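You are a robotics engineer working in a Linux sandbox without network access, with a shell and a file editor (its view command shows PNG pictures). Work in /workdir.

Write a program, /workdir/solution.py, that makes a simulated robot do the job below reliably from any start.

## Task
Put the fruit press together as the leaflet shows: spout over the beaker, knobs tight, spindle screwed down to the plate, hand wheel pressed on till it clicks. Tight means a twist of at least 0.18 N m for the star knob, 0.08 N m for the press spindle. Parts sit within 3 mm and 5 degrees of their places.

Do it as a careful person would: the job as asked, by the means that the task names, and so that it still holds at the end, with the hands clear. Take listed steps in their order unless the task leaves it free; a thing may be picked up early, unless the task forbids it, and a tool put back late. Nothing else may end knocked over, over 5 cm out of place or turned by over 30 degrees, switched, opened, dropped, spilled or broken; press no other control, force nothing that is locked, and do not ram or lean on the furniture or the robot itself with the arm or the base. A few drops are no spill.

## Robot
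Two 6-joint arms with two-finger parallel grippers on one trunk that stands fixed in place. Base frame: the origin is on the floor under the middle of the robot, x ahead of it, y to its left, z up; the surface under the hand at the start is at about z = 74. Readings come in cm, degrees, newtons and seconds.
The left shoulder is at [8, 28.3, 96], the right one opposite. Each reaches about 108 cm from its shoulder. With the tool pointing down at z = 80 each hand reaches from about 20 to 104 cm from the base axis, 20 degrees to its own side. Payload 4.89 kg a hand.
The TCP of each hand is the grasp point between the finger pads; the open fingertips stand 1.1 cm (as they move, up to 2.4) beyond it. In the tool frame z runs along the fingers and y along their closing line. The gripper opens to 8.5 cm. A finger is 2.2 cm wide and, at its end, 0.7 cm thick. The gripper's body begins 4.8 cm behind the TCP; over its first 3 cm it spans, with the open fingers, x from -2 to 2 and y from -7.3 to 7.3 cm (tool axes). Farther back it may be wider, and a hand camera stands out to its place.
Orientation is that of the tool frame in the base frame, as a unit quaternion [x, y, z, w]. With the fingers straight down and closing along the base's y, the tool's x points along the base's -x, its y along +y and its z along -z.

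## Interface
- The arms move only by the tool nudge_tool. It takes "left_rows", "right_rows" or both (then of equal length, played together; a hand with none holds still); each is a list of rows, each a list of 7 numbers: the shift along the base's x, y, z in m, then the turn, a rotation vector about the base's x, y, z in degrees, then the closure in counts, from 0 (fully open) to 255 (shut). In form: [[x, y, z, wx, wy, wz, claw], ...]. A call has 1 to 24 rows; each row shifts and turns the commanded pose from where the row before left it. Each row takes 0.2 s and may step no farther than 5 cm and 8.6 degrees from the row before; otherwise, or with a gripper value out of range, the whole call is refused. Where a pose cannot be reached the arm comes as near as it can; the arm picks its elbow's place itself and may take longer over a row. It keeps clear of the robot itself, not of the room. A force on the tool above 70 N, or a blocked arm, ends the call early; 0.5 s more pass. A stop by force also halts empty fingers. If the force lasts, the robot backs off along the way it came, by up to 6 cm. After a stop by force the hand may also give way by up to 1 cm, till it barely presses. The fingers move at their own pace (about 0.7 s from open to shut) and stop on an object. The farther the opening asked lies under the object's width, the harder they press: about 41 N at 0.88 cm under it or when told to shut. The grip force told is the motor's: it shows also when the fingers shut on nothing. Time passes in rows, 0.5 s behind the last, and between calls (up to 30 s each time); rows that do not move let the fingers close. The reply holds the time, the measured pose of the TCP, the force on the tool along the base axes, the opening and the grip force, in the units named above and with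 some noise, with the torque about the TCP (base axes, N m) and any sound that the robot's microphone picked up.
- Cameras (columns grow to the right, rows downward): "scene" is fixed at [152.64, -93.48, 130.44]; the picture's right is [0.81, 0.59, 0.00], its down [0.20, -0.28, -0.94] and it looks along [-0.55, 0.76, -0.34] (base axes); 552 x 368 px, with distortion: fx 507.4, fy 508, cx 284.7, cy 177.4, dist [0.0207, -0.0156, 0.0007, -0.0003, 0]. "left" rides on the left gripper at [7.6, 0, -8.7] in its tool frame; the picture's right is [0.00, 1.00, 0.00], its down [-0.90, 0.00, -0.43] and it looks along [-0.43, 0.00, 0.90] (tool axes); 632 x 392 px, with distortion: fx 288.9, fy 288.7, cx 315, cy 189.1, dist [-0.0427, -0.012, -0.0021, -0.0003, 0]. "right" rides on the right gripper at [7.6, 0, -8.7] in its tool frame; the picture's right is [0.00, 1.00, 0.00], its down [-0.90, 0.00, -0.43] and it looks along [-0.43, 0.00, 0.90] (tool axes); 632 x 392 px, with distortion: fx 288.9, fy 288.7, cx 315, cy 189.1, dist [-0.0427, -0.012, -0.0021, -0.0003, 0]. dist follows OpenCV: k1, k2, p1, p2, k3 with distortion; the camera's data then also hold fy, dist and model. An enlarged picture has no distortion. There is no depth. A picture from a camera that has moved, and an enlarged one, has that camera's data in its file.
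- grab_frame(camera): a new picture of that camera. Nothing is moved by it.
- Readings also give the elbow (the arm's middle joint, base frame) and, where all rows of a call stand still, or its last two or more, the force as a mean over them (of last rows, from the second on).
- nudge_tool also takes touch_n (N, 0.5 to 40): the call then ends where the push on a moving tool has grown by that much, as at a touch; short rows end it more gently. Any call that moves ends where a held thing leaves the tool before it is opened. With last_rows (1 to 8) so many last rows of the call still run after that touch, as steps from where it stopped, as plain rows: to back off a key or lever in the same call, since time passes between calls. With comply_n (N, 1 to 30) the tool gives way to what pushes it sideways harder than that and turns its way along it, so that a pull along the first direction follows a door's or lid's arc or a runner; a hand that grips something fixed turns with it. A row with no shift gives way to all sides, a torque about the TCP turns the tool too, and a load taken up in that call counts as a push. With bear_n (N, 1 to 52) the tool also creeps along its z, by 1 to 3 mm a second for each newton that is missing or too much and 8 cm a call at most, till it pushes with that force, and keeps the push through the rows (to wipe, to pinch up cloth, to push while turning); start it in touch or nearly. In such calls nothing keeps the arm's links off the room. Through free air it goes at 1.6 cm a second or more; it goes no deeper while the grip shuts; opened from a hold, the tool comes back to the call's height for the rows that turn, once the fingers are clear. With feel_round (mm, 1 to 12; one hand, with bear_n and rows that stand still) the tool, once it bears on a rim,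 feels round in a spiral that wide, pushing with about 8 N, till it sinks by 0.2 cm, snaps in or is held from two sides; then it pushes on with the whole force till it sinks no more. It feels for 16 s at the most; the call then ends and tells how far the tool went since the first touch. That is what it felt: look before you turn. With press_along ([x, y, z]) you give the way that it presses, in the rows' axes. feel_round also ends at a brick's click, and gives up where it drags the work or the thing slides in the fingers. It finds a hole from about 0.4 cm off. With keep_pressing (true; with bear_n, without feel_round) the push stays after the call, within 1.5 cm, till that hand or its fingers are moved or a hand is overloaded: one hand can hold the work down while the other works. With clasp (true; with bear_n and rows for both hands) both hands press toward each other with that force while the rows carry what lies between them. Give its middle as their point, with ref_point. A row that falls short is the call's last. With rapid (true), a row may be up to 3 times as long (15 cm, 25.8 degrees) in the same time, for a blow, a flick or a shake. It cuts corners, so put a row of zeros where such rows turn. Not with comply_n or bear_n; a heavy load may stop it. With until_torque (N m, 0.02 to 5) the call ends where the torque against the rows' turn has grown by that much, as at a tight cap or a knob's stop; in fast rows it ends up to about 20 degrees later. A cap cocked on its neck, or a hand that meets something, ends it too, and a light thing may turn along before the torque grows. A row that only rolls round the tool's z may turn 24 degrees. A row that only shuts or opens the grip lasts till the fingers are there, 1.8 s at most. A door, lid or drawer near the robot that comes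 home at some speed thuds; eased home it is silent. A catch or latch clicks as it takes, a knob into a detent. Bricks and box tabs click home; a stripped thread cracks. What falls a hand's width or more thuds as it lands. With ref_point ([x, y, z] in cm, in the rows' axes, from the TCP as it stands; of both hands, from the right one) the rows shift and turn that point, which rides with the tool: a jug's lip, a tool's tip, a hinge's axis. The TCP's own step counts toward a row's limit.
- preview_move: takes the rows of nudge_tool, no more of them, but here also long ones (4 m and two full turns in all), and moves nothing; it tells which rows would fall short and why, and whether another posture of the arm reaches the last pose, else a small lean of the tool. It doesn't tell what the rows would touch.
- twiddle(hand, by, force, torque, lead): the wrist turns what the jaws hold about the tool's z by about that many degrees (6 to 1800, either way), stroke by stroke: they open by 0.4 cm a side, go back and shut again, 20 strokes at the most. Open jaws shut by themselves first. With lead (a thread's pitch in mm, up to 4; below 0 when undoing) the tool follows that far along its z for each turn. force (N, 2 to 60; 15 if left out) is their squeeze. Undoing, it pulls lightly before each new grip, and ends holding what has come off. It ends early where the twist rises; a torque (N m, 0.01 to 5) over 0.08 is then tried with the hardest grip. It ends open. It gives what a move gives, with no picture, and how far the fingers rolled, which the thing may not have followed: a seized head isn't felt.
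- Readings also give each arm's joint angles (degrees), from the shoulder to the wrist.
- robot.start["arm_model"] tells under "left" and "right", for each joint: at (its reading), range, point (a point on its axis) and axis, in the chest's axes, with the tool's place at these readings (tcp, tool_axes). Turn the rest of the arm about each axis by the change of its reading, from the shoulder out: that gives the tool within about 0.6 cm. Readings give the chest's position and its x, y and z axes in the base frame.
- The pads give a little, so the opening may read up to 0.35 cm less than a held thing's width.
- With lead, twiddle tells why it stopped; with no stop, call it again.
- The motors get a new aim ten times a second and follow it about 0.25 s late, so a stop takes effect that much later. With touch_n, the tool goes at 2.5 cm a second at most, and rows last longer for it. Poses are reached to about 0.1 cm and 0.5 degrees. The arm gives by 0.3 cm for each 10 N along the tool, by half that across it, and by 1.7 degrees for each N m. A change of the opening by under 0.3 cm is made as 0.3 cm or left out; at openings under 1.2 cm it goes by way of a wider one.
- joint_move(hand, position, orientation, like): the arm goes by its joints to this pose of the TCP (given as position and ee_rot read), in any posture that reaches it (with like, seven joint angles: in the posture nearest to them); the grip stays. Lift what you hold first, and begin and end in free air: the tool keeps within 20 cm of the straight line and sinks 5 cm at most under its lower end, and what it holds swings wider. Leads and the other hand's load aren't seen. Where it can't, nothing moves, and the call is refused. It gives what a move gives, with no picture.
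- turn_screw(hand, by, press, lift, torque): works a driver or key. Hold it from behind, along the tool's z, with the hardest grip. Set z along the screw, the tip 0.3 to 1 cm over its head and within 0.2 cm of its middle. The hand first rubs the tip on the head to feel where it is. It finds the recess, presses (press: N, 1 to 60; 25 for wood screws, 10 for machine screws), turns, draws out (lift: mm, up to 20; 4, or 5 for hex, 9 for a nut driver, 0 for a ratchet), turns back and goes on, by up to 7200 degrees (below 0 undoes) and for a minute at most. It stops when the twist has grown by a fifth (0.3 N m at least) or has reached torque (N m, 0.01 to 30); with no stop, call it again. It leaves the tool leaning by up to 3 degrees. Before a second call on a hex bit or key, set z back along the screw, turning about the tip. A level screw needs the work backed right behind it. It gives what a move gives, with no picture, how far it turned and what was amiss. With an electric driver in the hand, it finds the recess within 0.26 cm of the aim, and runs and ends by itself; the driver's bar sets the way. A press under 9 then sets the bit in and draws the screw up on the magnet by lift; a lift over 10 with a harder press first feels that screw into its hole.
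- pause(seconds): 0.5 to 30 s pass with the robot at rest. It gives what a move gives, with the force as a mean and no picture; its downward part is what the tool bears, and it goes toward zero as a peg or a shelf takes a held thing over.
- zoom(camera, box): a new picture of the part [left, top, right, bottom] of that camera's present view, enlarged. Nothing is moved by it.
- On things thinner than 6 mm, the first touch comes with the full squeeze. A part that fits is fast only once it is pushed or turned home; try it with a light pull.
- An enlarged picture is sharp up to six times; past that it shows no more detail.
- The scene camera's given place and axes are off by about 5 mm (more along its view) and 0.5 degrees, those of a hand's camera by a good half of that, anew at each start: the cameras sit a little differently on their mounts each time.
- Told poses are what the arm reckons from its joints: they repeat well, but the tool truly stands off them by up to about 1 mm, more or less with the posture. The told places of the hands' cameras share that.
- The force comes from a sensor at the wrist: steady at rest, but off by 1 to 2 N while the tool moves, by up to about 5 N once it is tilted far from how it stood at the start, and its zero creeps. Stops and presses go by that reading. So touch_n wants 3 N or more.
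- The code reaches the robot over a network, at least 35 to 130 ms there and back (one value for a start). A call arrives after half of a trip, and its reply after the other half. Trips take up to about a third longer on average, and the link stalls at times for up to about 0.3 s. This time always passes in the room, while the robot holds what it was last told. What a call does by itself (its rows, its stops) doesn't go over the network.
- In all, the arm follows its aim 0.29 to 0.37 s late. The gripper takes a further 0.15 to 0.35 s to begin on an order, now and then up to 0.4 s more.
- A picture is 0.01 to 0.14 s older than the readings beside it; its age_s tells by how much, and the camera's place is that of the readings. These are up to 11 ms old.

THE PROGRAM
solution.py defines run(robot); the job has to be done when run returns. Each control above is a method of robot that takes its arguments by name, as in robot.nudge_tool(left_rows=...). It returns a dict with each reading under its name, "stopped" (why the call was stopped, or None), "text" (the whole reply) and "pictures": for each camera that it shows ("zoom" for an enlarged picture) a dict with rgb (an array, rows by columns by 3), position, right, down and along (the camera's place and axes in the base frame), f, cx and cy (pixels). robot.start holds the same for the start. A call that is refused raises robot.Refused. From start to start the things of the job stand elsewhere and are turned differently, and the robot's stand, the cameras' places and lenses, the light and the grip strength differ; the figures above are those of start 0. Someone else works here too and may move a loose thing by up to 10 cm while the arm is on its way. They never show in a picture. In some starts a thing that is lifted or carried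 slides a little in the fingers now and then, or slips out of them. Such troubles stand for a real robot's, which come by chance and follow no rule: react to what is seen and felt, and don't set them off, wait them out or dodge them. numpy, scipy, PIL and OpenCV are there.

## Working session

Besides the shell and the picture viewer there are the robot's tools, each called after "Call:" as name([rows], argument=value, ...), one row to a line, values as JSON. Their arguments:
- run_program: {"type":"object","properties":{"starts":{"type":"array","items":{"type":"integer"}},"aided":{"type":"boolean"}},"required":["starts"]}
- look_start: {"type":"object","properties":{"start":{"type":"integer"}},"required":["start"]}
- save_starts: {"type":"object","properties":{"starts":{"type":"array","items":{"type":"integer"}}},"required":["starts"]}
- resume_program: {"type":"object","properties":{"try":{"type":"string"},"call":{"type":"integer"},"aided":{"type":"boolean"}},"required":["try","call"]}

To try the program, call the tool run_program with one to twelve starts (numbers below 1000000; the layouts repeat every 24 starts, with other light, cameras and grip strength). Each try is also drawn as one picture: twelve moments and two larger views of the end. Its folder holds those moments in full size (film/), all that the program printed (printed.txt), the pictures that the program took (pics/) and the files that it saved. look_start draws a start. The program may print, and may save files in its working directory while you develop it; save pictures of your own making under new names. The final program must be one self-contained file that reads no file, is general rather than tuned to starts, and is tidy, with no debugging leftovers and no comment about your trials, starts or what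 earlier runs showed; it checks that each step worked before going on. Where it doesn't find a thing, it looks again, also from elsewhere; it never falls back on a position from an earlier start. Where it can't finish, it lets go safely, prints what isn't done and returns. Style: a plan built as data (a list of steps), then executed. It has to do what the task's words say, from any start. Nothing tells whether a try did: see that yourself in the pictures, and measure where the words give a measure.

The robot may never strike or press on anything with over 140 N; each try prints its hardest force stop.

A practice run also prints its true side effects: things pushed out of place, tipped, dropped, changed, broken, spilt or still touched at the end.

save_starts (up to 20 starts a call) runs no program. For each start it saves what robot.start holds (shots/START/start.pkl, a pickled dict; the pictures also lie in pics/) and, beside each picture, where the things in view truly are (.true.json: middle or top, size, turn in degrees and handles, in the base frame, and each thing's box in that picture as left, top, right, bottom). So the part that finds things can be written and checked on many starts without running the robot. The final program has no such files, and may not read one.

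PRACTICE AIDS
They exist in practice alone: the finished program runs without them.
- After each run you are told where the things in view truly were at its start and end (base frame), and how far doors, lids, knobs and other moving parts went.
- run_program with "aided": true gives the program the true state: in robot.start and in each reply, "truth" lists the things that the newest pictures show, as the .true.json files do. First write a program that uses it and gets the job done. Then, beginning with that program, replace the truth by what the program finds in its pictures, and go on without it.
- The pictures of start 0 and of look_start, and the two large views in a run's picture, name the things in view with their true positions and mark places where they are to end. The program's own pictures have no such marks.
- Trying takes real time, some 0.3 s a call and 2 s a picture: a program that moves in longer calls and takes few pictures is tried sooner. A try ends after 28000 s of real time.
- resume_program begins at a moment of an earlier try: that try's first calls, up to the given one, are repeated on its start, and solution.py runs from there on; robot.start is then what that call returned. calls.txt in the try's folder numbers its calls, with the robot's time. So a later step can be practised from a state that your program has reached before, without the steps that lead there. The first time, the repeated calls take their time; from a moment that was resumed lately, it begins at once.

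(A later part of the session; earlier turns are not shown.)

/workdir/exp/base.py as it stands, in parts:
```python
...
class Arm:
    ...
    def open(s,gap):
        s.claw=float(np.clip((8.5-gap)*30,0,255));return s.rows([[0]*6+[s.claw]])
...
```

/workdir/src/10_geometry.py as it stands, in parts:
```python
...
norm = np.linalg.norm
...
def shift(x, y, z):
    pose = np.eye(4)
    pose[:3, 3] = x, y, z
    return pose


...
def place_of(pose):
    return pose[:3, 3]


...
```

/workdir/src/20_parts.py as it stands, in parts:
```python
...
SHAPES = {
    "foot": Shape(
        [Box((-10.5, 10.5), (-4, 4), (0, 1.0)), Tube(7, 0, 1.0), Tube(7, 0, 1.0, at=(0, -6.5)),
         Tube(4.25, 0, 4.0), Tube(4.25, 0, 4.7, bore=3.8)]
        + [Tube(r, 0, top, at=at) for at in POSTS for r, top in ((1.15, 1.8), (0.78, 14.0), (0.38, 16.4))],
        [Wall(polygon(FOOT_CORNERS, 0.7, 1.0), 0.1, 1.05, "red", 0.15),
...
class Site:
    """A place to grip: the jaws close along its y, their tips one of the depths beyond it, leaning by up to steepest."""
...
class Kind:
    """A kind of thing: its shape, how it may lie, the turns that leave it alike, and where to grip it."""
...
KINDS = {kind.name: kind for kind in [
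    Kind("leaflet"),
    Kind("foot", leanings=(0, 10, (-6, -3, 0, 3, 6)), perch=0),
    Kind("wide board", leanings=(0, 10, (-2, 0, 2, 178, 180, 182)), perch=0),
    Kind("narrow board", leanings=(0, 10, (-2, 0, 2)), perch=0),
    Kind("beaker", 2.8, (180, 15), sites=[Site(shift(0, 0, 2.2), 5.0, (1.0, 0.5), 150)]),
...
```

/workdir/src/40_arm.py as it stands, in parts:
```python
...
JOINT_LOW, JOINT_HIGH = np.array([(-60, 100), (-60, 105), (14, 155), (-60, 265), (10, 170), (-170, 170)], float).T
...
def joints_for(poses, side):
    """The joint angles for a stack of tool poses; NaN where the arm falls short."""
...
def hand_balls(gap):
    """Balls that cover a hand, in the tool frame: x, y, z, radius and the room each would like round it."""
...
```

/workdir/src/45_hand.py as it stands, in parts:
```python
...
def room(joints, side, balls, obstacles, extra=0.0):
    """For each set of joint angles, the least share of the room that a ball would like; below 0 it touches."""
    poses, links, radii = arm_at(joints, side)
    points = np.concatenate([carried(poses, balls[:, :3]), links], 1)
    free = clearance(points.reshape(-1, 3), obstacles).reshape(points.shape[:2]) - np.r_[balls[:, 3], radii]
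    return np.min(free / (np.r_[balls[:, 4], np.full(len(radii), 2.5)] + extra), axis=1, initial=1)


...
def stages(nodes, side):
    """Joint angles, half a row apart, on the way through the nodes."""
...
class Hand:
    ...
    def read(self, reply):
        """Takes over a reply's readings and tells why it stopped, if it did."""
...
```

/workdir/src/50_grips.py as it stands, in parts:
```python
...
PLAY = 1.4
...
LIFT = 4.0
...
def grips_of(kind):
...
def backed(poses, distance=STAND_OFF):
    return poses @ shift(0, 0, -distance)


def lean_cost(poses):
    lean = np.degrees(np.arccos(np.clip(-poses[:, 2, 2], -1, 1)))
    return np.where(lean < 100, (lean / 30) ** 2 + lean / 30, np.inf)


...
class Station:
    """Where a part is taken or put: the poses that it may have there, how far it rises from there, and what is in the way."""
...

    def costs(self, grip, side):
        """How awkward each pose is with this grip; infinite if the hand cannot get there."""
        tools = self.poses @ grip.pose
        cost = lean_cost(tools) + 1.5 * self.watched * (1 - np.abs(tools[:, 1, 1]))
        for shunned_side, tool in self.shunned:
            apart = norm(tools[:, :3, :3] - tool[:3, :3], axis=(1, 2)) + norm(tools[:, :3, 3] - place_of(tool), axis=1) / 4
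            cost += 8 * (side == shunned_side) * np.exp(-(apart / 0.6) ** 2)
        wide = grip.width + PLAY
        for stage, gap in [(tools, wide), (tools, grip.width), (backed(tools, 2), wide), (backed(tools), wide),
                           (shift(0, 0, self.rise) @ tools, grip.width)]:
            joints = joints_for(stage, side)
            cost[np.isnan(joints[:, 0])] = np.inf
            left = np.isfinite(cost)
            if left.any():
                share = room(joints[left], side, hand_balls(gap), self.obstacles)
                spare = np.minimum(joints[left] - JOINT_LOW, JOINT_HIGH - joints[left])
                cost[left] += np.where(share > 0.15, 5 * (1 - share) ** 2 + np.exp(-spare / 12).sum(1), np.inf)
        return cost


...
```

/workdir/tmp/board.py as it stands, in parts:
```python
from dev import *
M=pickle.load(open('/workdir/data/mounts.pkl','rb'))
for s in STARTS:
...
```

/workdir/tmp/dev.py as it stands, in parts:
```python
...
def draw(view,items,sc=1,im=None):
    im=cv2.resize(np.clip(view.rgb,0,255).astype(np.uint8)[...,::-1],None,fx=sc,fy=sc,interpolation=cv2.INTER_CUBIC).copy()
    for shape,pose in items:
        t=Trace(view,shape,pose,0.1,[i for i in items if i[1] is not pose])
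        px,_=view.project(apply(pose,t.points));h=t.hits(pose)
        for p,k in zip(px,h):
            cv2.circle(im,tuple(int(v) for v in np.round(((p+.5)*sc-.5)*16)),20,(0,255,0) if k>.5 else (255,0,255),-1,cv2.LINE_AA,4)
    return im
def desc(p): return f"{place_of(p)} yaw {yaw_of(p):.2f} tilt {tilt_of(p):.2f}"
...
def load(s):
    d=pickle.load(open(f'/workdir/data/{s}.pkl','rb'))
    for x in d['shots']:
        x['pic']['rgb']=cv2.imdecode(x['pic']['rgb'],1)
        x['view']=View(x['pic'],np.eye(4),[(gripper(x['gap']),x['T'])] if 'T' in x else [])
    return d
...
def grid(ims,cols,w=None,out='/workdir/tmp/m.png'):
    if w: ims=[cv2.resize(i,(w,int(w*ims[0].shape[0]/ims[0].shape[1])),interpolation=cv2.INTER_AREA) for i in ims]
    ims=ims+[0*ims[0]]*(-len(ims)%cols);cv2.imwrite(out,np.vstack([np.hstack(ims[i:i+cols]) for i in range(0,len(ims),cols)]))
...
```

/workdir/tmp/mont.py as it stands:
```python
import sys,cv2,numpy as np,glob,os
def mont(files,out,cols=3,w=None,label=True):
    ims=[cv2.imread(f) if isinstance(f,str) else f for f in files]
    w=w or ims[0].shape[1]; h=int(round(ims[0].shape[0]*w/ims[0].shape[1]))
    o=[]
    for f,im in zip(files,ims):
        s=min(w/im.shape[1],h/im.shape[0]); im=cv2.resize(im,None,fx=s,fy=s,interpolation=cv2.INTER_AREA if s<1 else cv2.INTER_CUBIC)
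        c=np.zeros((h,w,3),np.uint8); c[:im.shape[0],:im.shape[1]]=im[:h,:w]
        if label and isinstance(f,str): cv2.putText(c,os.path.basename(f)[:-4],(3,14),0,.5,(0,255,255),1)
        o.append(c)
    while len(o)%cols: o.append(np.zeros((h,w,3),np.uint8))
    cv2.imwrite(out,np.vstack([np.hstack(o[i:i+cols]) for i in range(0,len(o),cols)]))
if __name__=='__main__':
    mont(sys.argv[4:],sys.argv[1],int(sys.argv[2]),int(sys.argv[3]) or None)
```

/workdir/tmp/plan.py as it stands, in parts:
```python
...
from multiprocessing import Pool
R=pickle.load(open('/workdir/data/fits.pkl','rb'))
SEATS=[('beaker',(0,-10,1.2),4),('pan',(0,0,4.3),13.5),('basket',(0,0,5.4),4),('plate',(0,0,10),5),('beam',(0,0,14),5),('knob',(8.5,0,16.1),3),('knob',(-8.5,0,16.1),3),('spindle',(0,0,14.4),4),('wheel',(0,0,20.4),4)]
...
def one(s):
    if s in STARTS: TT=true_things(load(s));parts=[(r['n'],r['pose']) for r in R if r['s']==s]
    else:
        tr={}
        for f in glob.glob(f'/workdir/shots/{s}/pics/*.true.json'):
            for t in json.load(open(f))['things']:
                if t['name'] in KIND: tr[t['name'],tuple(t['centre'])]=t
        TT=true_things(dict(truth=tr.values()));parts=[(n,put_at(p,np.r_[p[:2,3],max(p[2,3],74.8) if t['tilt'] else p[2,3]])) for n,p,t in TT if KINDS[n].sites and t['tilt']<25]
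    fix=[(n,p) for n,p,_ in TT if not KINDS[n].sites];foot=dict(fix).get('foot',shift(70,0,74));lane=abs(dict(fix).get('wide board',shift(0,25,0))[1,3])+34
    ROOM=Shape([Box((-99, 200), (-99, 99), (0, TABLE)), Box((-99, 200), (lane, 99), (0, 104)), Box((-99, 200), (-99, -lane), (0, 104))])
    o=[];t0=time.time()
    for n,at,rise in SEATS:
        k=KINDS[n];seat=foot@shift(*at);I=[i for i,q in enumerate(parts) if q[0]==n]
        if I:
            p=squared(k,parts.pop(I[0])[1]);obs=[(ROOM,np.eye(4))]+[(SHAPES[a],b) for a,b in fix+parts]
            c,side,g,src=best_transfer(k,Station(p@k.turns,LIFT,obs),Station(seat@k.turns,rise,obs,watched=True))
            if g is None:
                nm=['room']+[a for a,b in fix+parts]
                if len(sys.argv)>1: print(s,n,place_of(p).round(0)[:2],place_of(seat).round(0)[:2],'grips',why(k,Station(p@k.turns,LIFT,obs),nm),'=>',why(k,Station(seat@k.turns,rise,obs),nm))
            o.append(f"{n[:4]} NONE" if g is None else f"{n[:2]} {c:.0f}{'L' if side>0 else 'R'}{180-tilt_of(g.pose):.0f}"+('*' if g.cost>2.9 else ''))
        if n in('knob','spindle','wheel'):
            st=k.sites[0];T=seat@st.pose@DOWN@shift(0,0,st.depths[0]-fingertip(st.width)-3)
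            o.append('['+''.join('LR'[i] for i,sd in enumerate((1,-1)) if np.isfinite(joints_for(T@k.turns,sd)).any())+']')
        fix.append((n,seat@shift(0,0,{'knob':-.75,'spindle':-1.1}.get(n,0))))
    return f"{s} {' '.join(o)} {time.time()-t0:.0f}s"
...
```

```bash
cd /workdir; sed -n '/^def run/,$p' runs/011_start9/solution.py; cut -c1-330 runs/011_start9/log.txt | head -48; sed -n 100,120p runs/011_start9/calls.txt | tr '\n' ';'
```

```text
def run(robot):
    R=Arm(robot,'right')
    roll(R,165-R.q[6],-.06,until_torque=.2);R.say('first')
    for i in range(5):
        roll(R,-330,0,4.3);R.say('back')
        roll(R,330,-.115,3.3,until_torque=.2);R.say('fw');tr(robot,'knob','foot')
    roll(R,-200,0,4.3)
    r=R.read(robot.twiddle(hand='right',by=720,lead=1.25,torque=0.3));R.say('tw');tr(robot,'knob','foot')
    roll(R,-R.q[6]+1,0,4.3);R.open(0);R.say('shut')
    for i in range(4):
        R.rows([[0,0,0,0,0,-.5,255]]+[[0]*6+[255]]*2);R.say('half');tr(robot,'knob','foot')
    R.open(4.6)
    R.go(up(R.T,100));R.snap('set_knob',ft(8.5,0,16),3)
    pick(R,[57.87,-26.02,74.8+5.6],8,3,'spindle',103)
    put(R,ft(0,0,15.0+5.6),8,3,'spindle',103,rel=False)
    roll(R,165-R.q[6],-.1,until_torque=.1);R.say('first');tr(robot,'spindle','foot')
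    for i in range(3):
        roll(R,-330,0,3.8);R.say('back');tr(robot,'spindle')
        roll(R,330,-.25,2.8,until_torque=.1);R.say('fw');tr(robot,'spindle','foot')
    roll(R,-200,0,3.8)
    for i in range(3):
        r=R.read(robot.twiddle(hand='right',by=720,lead=3,torque=0.14));R.say('tw');tr(robot,'spindle','foot','plate')
        if r['stopped']: break
    R.open(4.6);R.go(up(R.T,103));roll(R,-R.q[6]+1);R.snap('set_spindle',ft(0,0,19),4)
    pick(R,[66.36,-31.83,74.8+1.25],8,2.6,'wheel',104)
    put(R,ft(0,0,21+1.25),8,2.6,'wheel',104,rel=False)
    for i in range(8):
        R.by([0,0,-1.5],step=.1,touch_n=8);R.say('push');tr(robot,'wheel')
        if R.F[2]>45: break
    R.open(4);R.go(up(R.T,104));tr(robot,'wheel','spindle','foot');R.snap('set_wheel',ft(0,0,21),5)
first t 140.9 [63.71 -8.82 93.17] gap 3.48 grip 41.6 F [ 6.2  2.7 -1.3] M [ 0.09 -0.44  0.04] q7 165.0  []
back t 145.7 [63.52 -8.83 93.16] gap 4.28 grip 0.1 F [-0.4 -0.6 -0.4] M [ 0.09 -0.04  0.02] q7 -165.3  []
fw t 150.0 [63.53 -8.89 93.04] gap 3.48 grip 20.9 F [ 2.1 -2.   0.9] M [ 0.02 -0.12  0.03] q7 164.8  []
    TRUE fruit press foot [59.1, -0.8, 82.2] -82.0 0 [74.0, 90.4] {}
    TRUE star knob [57.3, -16.6, 75.8] 32.0 0 [74.8, 76.9] {}
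    TRUE star knob [63.6, -8.8, 91.0] 123.0 0 [90.0, 92.1] {}
back t 154.6 [63.48 -8.86 93.  ] gap 4.32 grip 0.1 F [-0.7 -0.3  0.2] M [ 0.05 -0.11  0.02] q7 -165.3  []
fw t 158.9 [63.51 -8.93 92.91] gap 3.48 grip 20.2 F [-0.6 -4.4 -0.3] M [ 0.1  -0.1   0.04] q7 164.9  []
    TRUE fruit press foot [59.1, -0.8, 82.2] -82.0 0 [74.0, 90.4] {}
    TRUE star knob [57.3, -16.6, 75.8] 32.0 0 [74.8, 76.9] {}
    TRUE star knob [63.6, -8.8, 90.9] 153.0 0 [89.9, 92.0] {}
back t 163.2 [63.55 -8.83 92.85] gap 4.32 grip 0.1 F [-0.8 -0.6 -0.1] M [ 0.08 -0.11  0.01] q7 -165.3  []
fw t 167.6 [63.55 -8.93 92.74] gap 3.48 grip 20.0 F [ 2.5 -2.4 -0.9] M [ 0.15 -0.02  0.04] q7 164.9  []
    TRUE fruit press foot [59.1, -0.8, 82.2] -82.0 0 [74.0, 90.4] {}
    TRUE star knob [57.3, -16.6, 75.8] 32.0 0 [74.8, 76.9] {}
    TRUE star knob [63.6, -8.8, 90.8] -177.0 0 [89.7, 91.8] {}
back t 172.0 [63.5  -8.83 92.71] gap 4.32 grip 0.1 F [-0.5 -1.3 -0.5] M [ 0.17 -0.05  0.01] q7 -165.3  []
fw t 176.5 [63.52 -8.93 92.59] gap 3.48 grip 20.7 F [-0.2 -3.6  0.3] M [-0.05 -0.09  0.04] q7 165.0  []
    TRUE fruit press foot [59.1, -0.8, 82.2] -82.0 0 [74.0, 90.4] {}
    TRUE star knob [57.3, -16.6, 75.8] 32.0 0 [74.8, 76.9] {}
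    TRUE star knob [63.6, -8.8, 90.7] -148.0 0 [89.6, 91.7] {}
back t 180.7 [63.52 -8.86 92.56] gap 4.32 grip 0.0 F [-0.1 -0.6 -0.2] M [0.08 0.   0.02] q7 -165.2  []
fw t 185.2 [63.57 -8.91 92.44] gap 3.48 grip 20.0 F [ 2.2 -3.1  0.6] M [ 0.26 -0.01  0.04] q7 164.9  []
    TRUE fruit press foot [59.1, -0.8, 82.2] -82.0 0 [74.0, 90.4] {}
    TRUE star knob [57.3, -16.6, 75.8] 32.0 0 [74.8, 76.9] {}
    TRUE star knob [63.6, -8.8, 90.6] -118.0 0 [89.5, 91.6] {}
tw t 217.7 [63.63 -8.85 92.41] gap 5.2 grip 0.1 F [-0.2 -1.1 -0.2] M [ 0.14 -0.01  0.  ] q7 79.6 the twist at the wrist rose to the torque asked for ['fingers rolled: 315.0', 'strokes: 4', 'stopped: the twist at the wrist rose to the torque asked for']
    TRUE fruit press foot [59.1, -0.8, 82.2] -82.0 0 [74.0, 90.4] {}
    TRUE star knob [57.3, -16.6, 75.8] 32.0 0 [74.8, 76.9] {}
    TRUE star knob [63.6, -8.8, 90.4] -107.0 0 [89.4, 91.5] {}
shut t 221.2 [63.64 -8.84 92.43] gap 3.48 grip 41.7 F [-0.5  0.2  0.9] M [-0.11 -0.14  0.18] q7 0.9  []
half t 222.5 [63.63 -8.84 92.42] gap 3.48 grip 42.0 F [-1.  -2.5  1.2] M [ 0.4   0.02 -0.02] q7 1.1  []
    TRUE fruit press foot [59.1, -0.8, 82.2] -82.0 0 [74.0, 90.4] {}
    TRUE star knob [57.3, -16.6, 75.8] 32.0 0 [74.8, 76.9] {}
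    TRUE star knob [63.6, -8.8, 90.4] -107.0 0 [89.4, 91.5] {}
half t 223.9 [63.63 -8.84 92.41] gap 3.48 grip 41.5 F [-0.5 -2.   1.7] M [0.   0.   0.13] q7 1.3  []
    TRUE fruit press foot [59.1, -0.8, 82.2] -82.0 0 [74.0, 90.4] {}
    TRUE star knob [57.3, -16.6, 75.8] 32.0 0 [74.8, 76.9] {}
    TRUE star knob [63.6, -8.8, 90.4] -107.0 0 [89.4, 91.5] {}
half t 225.3 [63.63 -8.85 92.4 ] gap 3.48 grip 41.3 F [-0.9 -2.7  1.2] M [0.38 0.01 0.07] q7 2.0  []
    TRUE fruit press foot [59.1, -0.8, 82.2] -82.0 0 [74.0, 90.4] {}
    TRUE star knob [57.3, -16.6, 75.8] 32.0 0 [74.8, 76.9] {}
    TRUE star knob [63.6, -8.8, 90.4] -108.0 0 [89.4, 91.5] {}
half t 226.7 [63.62 -8.84 92.39] gap 3.48 grip 42.2 F [-0.7 -0.3  0.9] M [ 0.35 -0.02  0.43] q7 2.7  []
    TRUE fruit press foot [59.1, -0.8, 82.2] -82.0 0 [74.0, 90.4] {}
    TRUE star knob [57.3, -16.6, 75.8] 32.0 0 [74.8, 76.9] {}
    TRUE star knob [63.6, -8.8, 90.4] -108.0 0 [89.4, 91.5] {}
grip spindle t 236.6 [ 57.83 -26.03  82.79] gap 2.96 grip 41.9 F [ 0.1 -0.6  0.6] M [0.13 0.06 0.02] q7 -5.4  []
100 134.7 s grab_frame;101 138.6 s nudge_tool;102 140.9 s nudge_tool;103 145.7 s nudge_tool;104 150.0 s nudge_tool;105 150.0 s grab_frame;106 154.6 s nudge_tool;107 158.9 s nudge_tool;108 158.9 s grab_frame;109 163.2 s nudge_tool;110 167.6 s nudge_tool;111 167.6 s grab_frame;112 172.0 s nudge_tool;113 176.5 s nudge_tool;114 176.6 s grab_frame;115 180.7 s nudge_tool;116 185.2 s nudge_tool;117 185.3 s grab_frame;118 188.4 s nudge_tool;119 217.7 s twiddle;120 217.8 s grab_frame;
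```

```bash
cd /workdir/tmp; python - <<'E'
from dev import *
M=pickle.load(open('/workdir/data/mounts.pkl','rb'));R=pickle.load(open('/workdir/data/fits.pkl','rb'))
ims=[]
for n,s in [('spindle',22),('spindle',21),('spindle',2),('spindle',14),('beam',14),('beam',17),('beam',22),('pan',10)]:
    d=load(s);r=[x for x in R if x['n']==n and x['s']==s][0];print(n,s,desc(r['pose']),r['truth'])
    for i in r['idx']:
        x=d['shots'][i];v=x['view'];v.pose=v.told@M[s,x['cam']][0]
        ims.append(cv2.resize(draw(v,[(SHAPES[n],r['pose'])]),(380,380)));cv2.putText(ims[-1],f'{n}{s}',(3,14),0,.5,(0,255,255))
grid(ims,4)
E
```

```text
spindle 22 [81.78  26.582 75.315] yaw -44.98 tilt 80.51 {'name': 'press spindle', 'centre': [85.5, 28.3, 76.0], 'size': [3.0, 3.0, 8.1], 'yaw': 153.0, 'tilt': 81, 'foot_top_z': [73.7, 78.4]}
spindle 21 [86.282 23.801 75.099] yaw 15.80 tilt 79.99 {'name': 'press spindle', 'centre': [85.0, 27.7, 76.0], 'size': [3.0, 3.0, 8.1], 'yaw': -124.0, 'tilt': 81, 'foot_top_z': [73.7, 78.4]}
spindle 2 [85.069 26.715 75.343] yaw -40.75 tilt 80.05 {'name': 'press spindle', 'centre': [81.8, 24.4, 76.0], 'size': [3.0, 3.0, 8.1], 'yaw': 89.0, 'tilt': 81, 'foot_top_z': [73.7, 78.4]}
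spindle 14 [79.524 19.588 75.394] yaw 35.23 tilt 81.86 {'name': 'press spindle', 'centre': [82.4, 16.5, 76.0], 'size': [3.0, 3.0, 8.1], 'yaw': -176.0, 'tilt': 81, 'foot_top_z': [73.7, 78.4]}
beam 14 [54.248 27.361 73.993] yaw 91.99 tilt 2.26 {'name': 'cross beam', 'centre': [54.3, 27.2, 74.7], 'size': [20.0, 3.0, 1.4], 'yaw': 92.0, 'tilt': 180, 'foot_top_z': [74.0, 75.4]}
beam 17 [70.324 31.097 75.612] yaw 89.96 tilt 0.00 {'name': 'cross beam', 'centre': [70.2, 31.0, 76.3], 'size': [20.0, 3.0, 1.4], 'yaw': 90.0, 'tilt': 0, 'foot_top_z': [75.6, 77.0]}
beam 22 [66.534 33.804 74.703] yaw 77.90 tilt 13.87 {'name': 'cross beam', 'centre': [66.5, 33.7, 75.3], 'size': [20.0, 3.0, 1.4], 'yaw': 78.0, 'tilt': 10, 'foot_top_z': [74.0, 76.6]}
pan 10 [ 79.791 -33.883  74.669] yaw 141.99 tilt 9.56 {'name': 'juice pan', 'centre': [80.8, -32.8, 76.2], 'size': [13.2, 16.4, 2.7], 'yaw': 142.0, 'tilt': 10, 'foot_top_z': [73.1, 79.3]}
```

View /workdir/tmp/m.png

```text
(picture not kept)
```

```bash
cd /workdir; ls src; cat src/50_grips.py | head -30; tail -25 src/20_parts.py
```

```text
00_head.py
10_geometry.py
20_parts.py
30_vision.py
35_search.py
40_arm.py
45_hand.py
50_grips.py

# ---------------------------------------------------------------- choosing a grip

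PLAY = 1.4
STAND_OFF = 5.0
LIFT = 4.0


@dataclass
class Grip:
    """The tool's pose in a part's frame, the width that it holds and how unsure that hold is."""

    pose: np.ndarray
    width: float
    cost: float = 0.0


def grips_of(kind):
    for site in kind.sites:
        balls = np.concatenate([hand_balls(site.width + PLAY / 2), hand_balls(site.width + PLAY)])
        for pitch, depth in itertools.product(range(-site.steepest, site.steepest + 1, 15), site.depths):
            pose = site.pose @ turn(Y, pitch) @ DOWN @ shift(0, 0, depth - fingertip(site.width))
            if (kind.shape.distance(apply(pose, balls[:, :3])) > balls[:, 3]).all():
                yield Grip(pose, site.width, site.cost + 5 * (site.depths[0] - depth))


def squared(kind, pose):
    """The same pose of a round part, turned about its axis till its y is level."""
    if kind.period >= 180 or tilt_of(pose) < 1:
        return pose
        return SHAPES[self.name]

    @property
    def turns(self):
        return np.array([turn(Z, yaw) for yaw in range(0, 360, self.period)])


KINDS = {kind.name: kind for kind in [
    Kind("leaflet"),
    Kind("foot", leanings=(0, 10, (-6, -3, 0, 3, 6)), perch=0),
    Kind("wide board", leanings=(0, 10, (-2, 0, 2, 178, 180, 182)), perch=0),
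    Kind("narrow board", leanings=(0, 10, (-2, 0, 2)), perch=0),
    Kind("beaker", 2.8, (180, 15), sites=[Site(shift(0, 0, 2.2), 5.0, (1.0, 0.5), 150)]),
    Kind("pan", 2.5, (18, 6), range(0, 360, 4), period=360,
         sites=rim_sites(6.44, 2.0, (0, 18, -18, 72, -72, 108, -108, 157, -157), 0.45, (0.8, 0.5, 0.3), 30)),
    Kind("basket", 6.5, (18, 6), sites=rim_sites(5.02, 6.1, [0], 0.75, (1.0, 0.7), 45)),
    Kind("plate", 1.0, (180, 12), sites=[Site(shift(0, 0, 2.3), 2.58, (0.9, 0.6, 0.3), 45)]),
    Kind("beam", 1.4, (15, 5, (-4, -2, 0, 2, 4)), perch=2 * BOARD, period=180,
         sites=[Site(shift(0, 0, 0.7), 3.0, (0.9, 0.5), 45)]),
    Kind("knob", 1.3, (180, 18, (0, 20, 40)), (-10, 0, 10), sites=[Site(shift(0, 0, 1.45), 3.5, (0.9, 0.6, 0.3), 150)]),
    Kind("spindle", 6.3, (108, 9), sites=[Site(shift(0, 0, 6.33), 2.96, (1.0, 0.7, 0.4), 105),
                                          Site(shift(0, 0, 3.2), 1.38, (0.7, 0.4), 105, cost=3)]),
    Kind("wheel", 0.8, (180, 12), sites=[Site(shift(0, 0, 2.05), 2.56, (0.8, 0.5), 30)]),
]}
```

```bash
cd /workdir; python - <<'E'
p='src/20_parts.py';s=open(p).read()
s=s.replace('''         sites=[Site(shift(0, 0, 0.7), 3.0, (0.9, 0.5), 45)]),''','''         sites=[Site(shift(x, 0, 0.7), 3.0, (0.9, 0.5, 0.25), 45, abs(x)) for x in (0, 2.5, -2.5, 6, -6)]),''')
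s=s.replace('''    Kind("spindle", 6.3, (108, 9), sites=[Site(shift(0, 0, 6.33), 2.96, (1.0, 0.7, 0.4), 105),
                                          Site(shift(0, 0, 3.2), 1.38, (0.7, 0.4), 105, cost=3)]),''','''    Kind("spindle", 6.3, (108, 9),
         sites=[Site(shift(0, 0, 6.33), 2.96, (1.0, 0.7, 0.4), 105), Site(shift(0, 0, 7.3), 2.96, (0.9,), 105, 5),
                Site(shift(0, 0, 3.2), 1.38, (0.7, 0.4), 105, 4), Site(shift(0, 0, 1.2), 1.38, (0.5,), 90, 6)]),''')
s=s.rstrip()+'\nKINDS["first knob"] = KINDS["second knob"] = KINDS.pop("knob")\n\n'
open(p,'w').write(s)

p='src/50_grips.py';s=open(p).read()
a=s.index('    def costs(self')
s=s[:a]+'''    def stages(self, grip):
        tools, wide = self.poses @ grip.pose, grip.width + PLAY
        return [(tools, wide), (tools, grip.width), (backed(tools, 2), wide), (backed(tools), wide),
                (shift(0, 0, self.rise) @ tools, grip.width)]

    def reach_costs(self, grip, side):
        """How awkward each pose is for the arm with this grip; infinite if it is out of reach."""
        tools = self.poses @ grip.pose
        cost = lean_cost(tools) + 1.5 * self.watched * (1 - np.abs(tools[:, 1, 1]))
        for shunned_side, tool in self.shunned:
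            apart = norm(tools[:, :3, :3] - tool[:3, :3], axis=(1, 2)) + norm(tools[:, :3, 3] - place_of(tool), axis=1) / 4
            cost += 8 * (side == shunned_side) * np.exp(-(apart / 0.6) ** 2)
        joints = joints_for(np.concatenate([stage for stage, _ in self.stages(grip)]), side).reshape(-1, len(tools), 6)
        cramped = np.exp(-np.minimum(joints - JOINT_LOW, JOINT_HIGH - joints) / 12).sum((0, 2))
        return cost + np.nan_to_num(cramped, nan=np.inf)

    def costs(self, grip, side):
        """The same with the want of room added; infinite if the hand would touch something."""
        cost = self.reach_costs(grip, side)
        for stage, gap in self.stages(grip):
            left = np.isfinite(cost)
            if left.any():
                share = room(joints_for(stage[left], side), side, hand_balls(gap), self.obstacles)
                cost[left] += np.where(share > 0.15, 5 * (1 - share) ** 2, np.inf)
        return cost


@dataclass
class Transfer:
    """A way to bring a part to a station: the hand's side, the grip, and the part's pose that the grip refers to."""

    cost: float = np.inf
    side: int = 0
    grip: Grip = None
    pose: np.ndarray = None


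def best_transfer(kind, source, target):
    """The easiest transfer from one station to another; its cost is infinite if there is none."""
    options = []
    for grip, side in itertools.product(grips_of(kind), (1, -1)):
        own = grip.cost + max(0.0, -side * source.poses[0, 1, 3]) / 3
        options.append((own + source.reach_costs(grip, side).min() + target.reach_costs(grip, side).min(), own, grip, side))
    best = Transfer()
    for least, own, grip, side in sorted(options, key=lambda option: option[0]):
        if least < best.cost:
            taking = own + source.costs(grip, side)
            if taking.min() < best.cost:
                cost = taking.min() + target.costs(grip, side).min()
                if cost < best.cost:
                    best = Transfer(cost, side, grip, source.poses[taking.argmin()])
    return best

'''
open(p,'w').write(s)
s=open('tmp/plan.py').read()
s=s.replace("c,side,g,src=best_transfer(k,Station(p@k.turns,LIFT,obs),Station(seat@k.turns,rise,obs,watched=True))","c,side,g,src=vars(best_transfer(k,Station(p@k.turns,LIFT,obs),Station(seat@k.turns,rise,obs,watched=True))).values()")
open('tmp/plan.py','w').write(s)
s=open('tmp/dev.py').read();open('tmp/dev.py','w').write(s+"KINDS['knob']=KINDS['first knob']\n")
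E
cd tmp; python plan.py 2 4 10 14 17 20 21 22| tr -d "',"
```

```text
4 knob [90. 29.] [70. -8.] grips [(1.3 room/hand z2 lean 1) (-99 ik)] => [(1.6 foot/hand z2 lean 0) (1.6 foot/hand z2 lean 0)]
10 pan [ 80. -34.] [85. -5.] grips [(-99 ik) (2.0 narrow board/hand z2 lean 16)] => [(1.4 foot/hand z2 lean 0) (1.4 foot/hand z2 lean 0)]
20 knob [98. 39.] [80. -8.] grips [(0.5 room/hand z2 lean 21) (-99 ik)] => [(1.6 beam/hand z2 lean 15) (1.6 foot/hand z2 lean 0)]
2 be 2L15 pa 1R0 ba 0R0 pl 0L0 be 2L0 kn 0L0 [LR] kn 1L0 [LR] sp 14L60* [LR] wh 0L0 [LR] 1s
4 be 1L0 pa 1R0 ba 0R0 pl 0L0 be 5L0 kn 4L15 [LR] knob NONE [LR] sp 9L60 [LR] wh 0L0 [LR] 8s
10 be 16L30 pan NONE ba 3R15 pl 2L15 be 6L15 kn 3L15 [L] kn 20L45 [R] sp 3L15 [] wh 3L15 [] 3s
14 be 2L15 pa 0R0 ba 0R0 pl 0L0 be 11L0* kn 1L0 [LR] kn 0L0 [LR] sp 12L75 [LR] wh 1L15 [LR] 1s
17 be 9L30 pa 1R0 ba 1R0 pl 1L0 be 12L0* kn 1L0 [LR] kn 4L15 [] sp 9L60 [L] wh 2L15 [L] 1s
20 be 20L45 pa 1R0 ba 1R0 pl 1L0 be 2L0 kn 2L0 [L] knob NONE [R] sp 9L60 [LR] wh 1L0 [LR] 6s
21 be 6L30 pa 1R0 ba 1R0 pl 0L0 be 2L0 kn 3L15 [LR] kn 1L0 [LR] sp 15L75 [LR] wh 1L15 [LR] 1s
22 be 3L15 pa 5R15 ba 2R0 pl 1L0 be 5L0 kn 1L0 [L] kn 3L15 [R] sp 23L75* [LR] wh 1L15 [LR] 1s
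```

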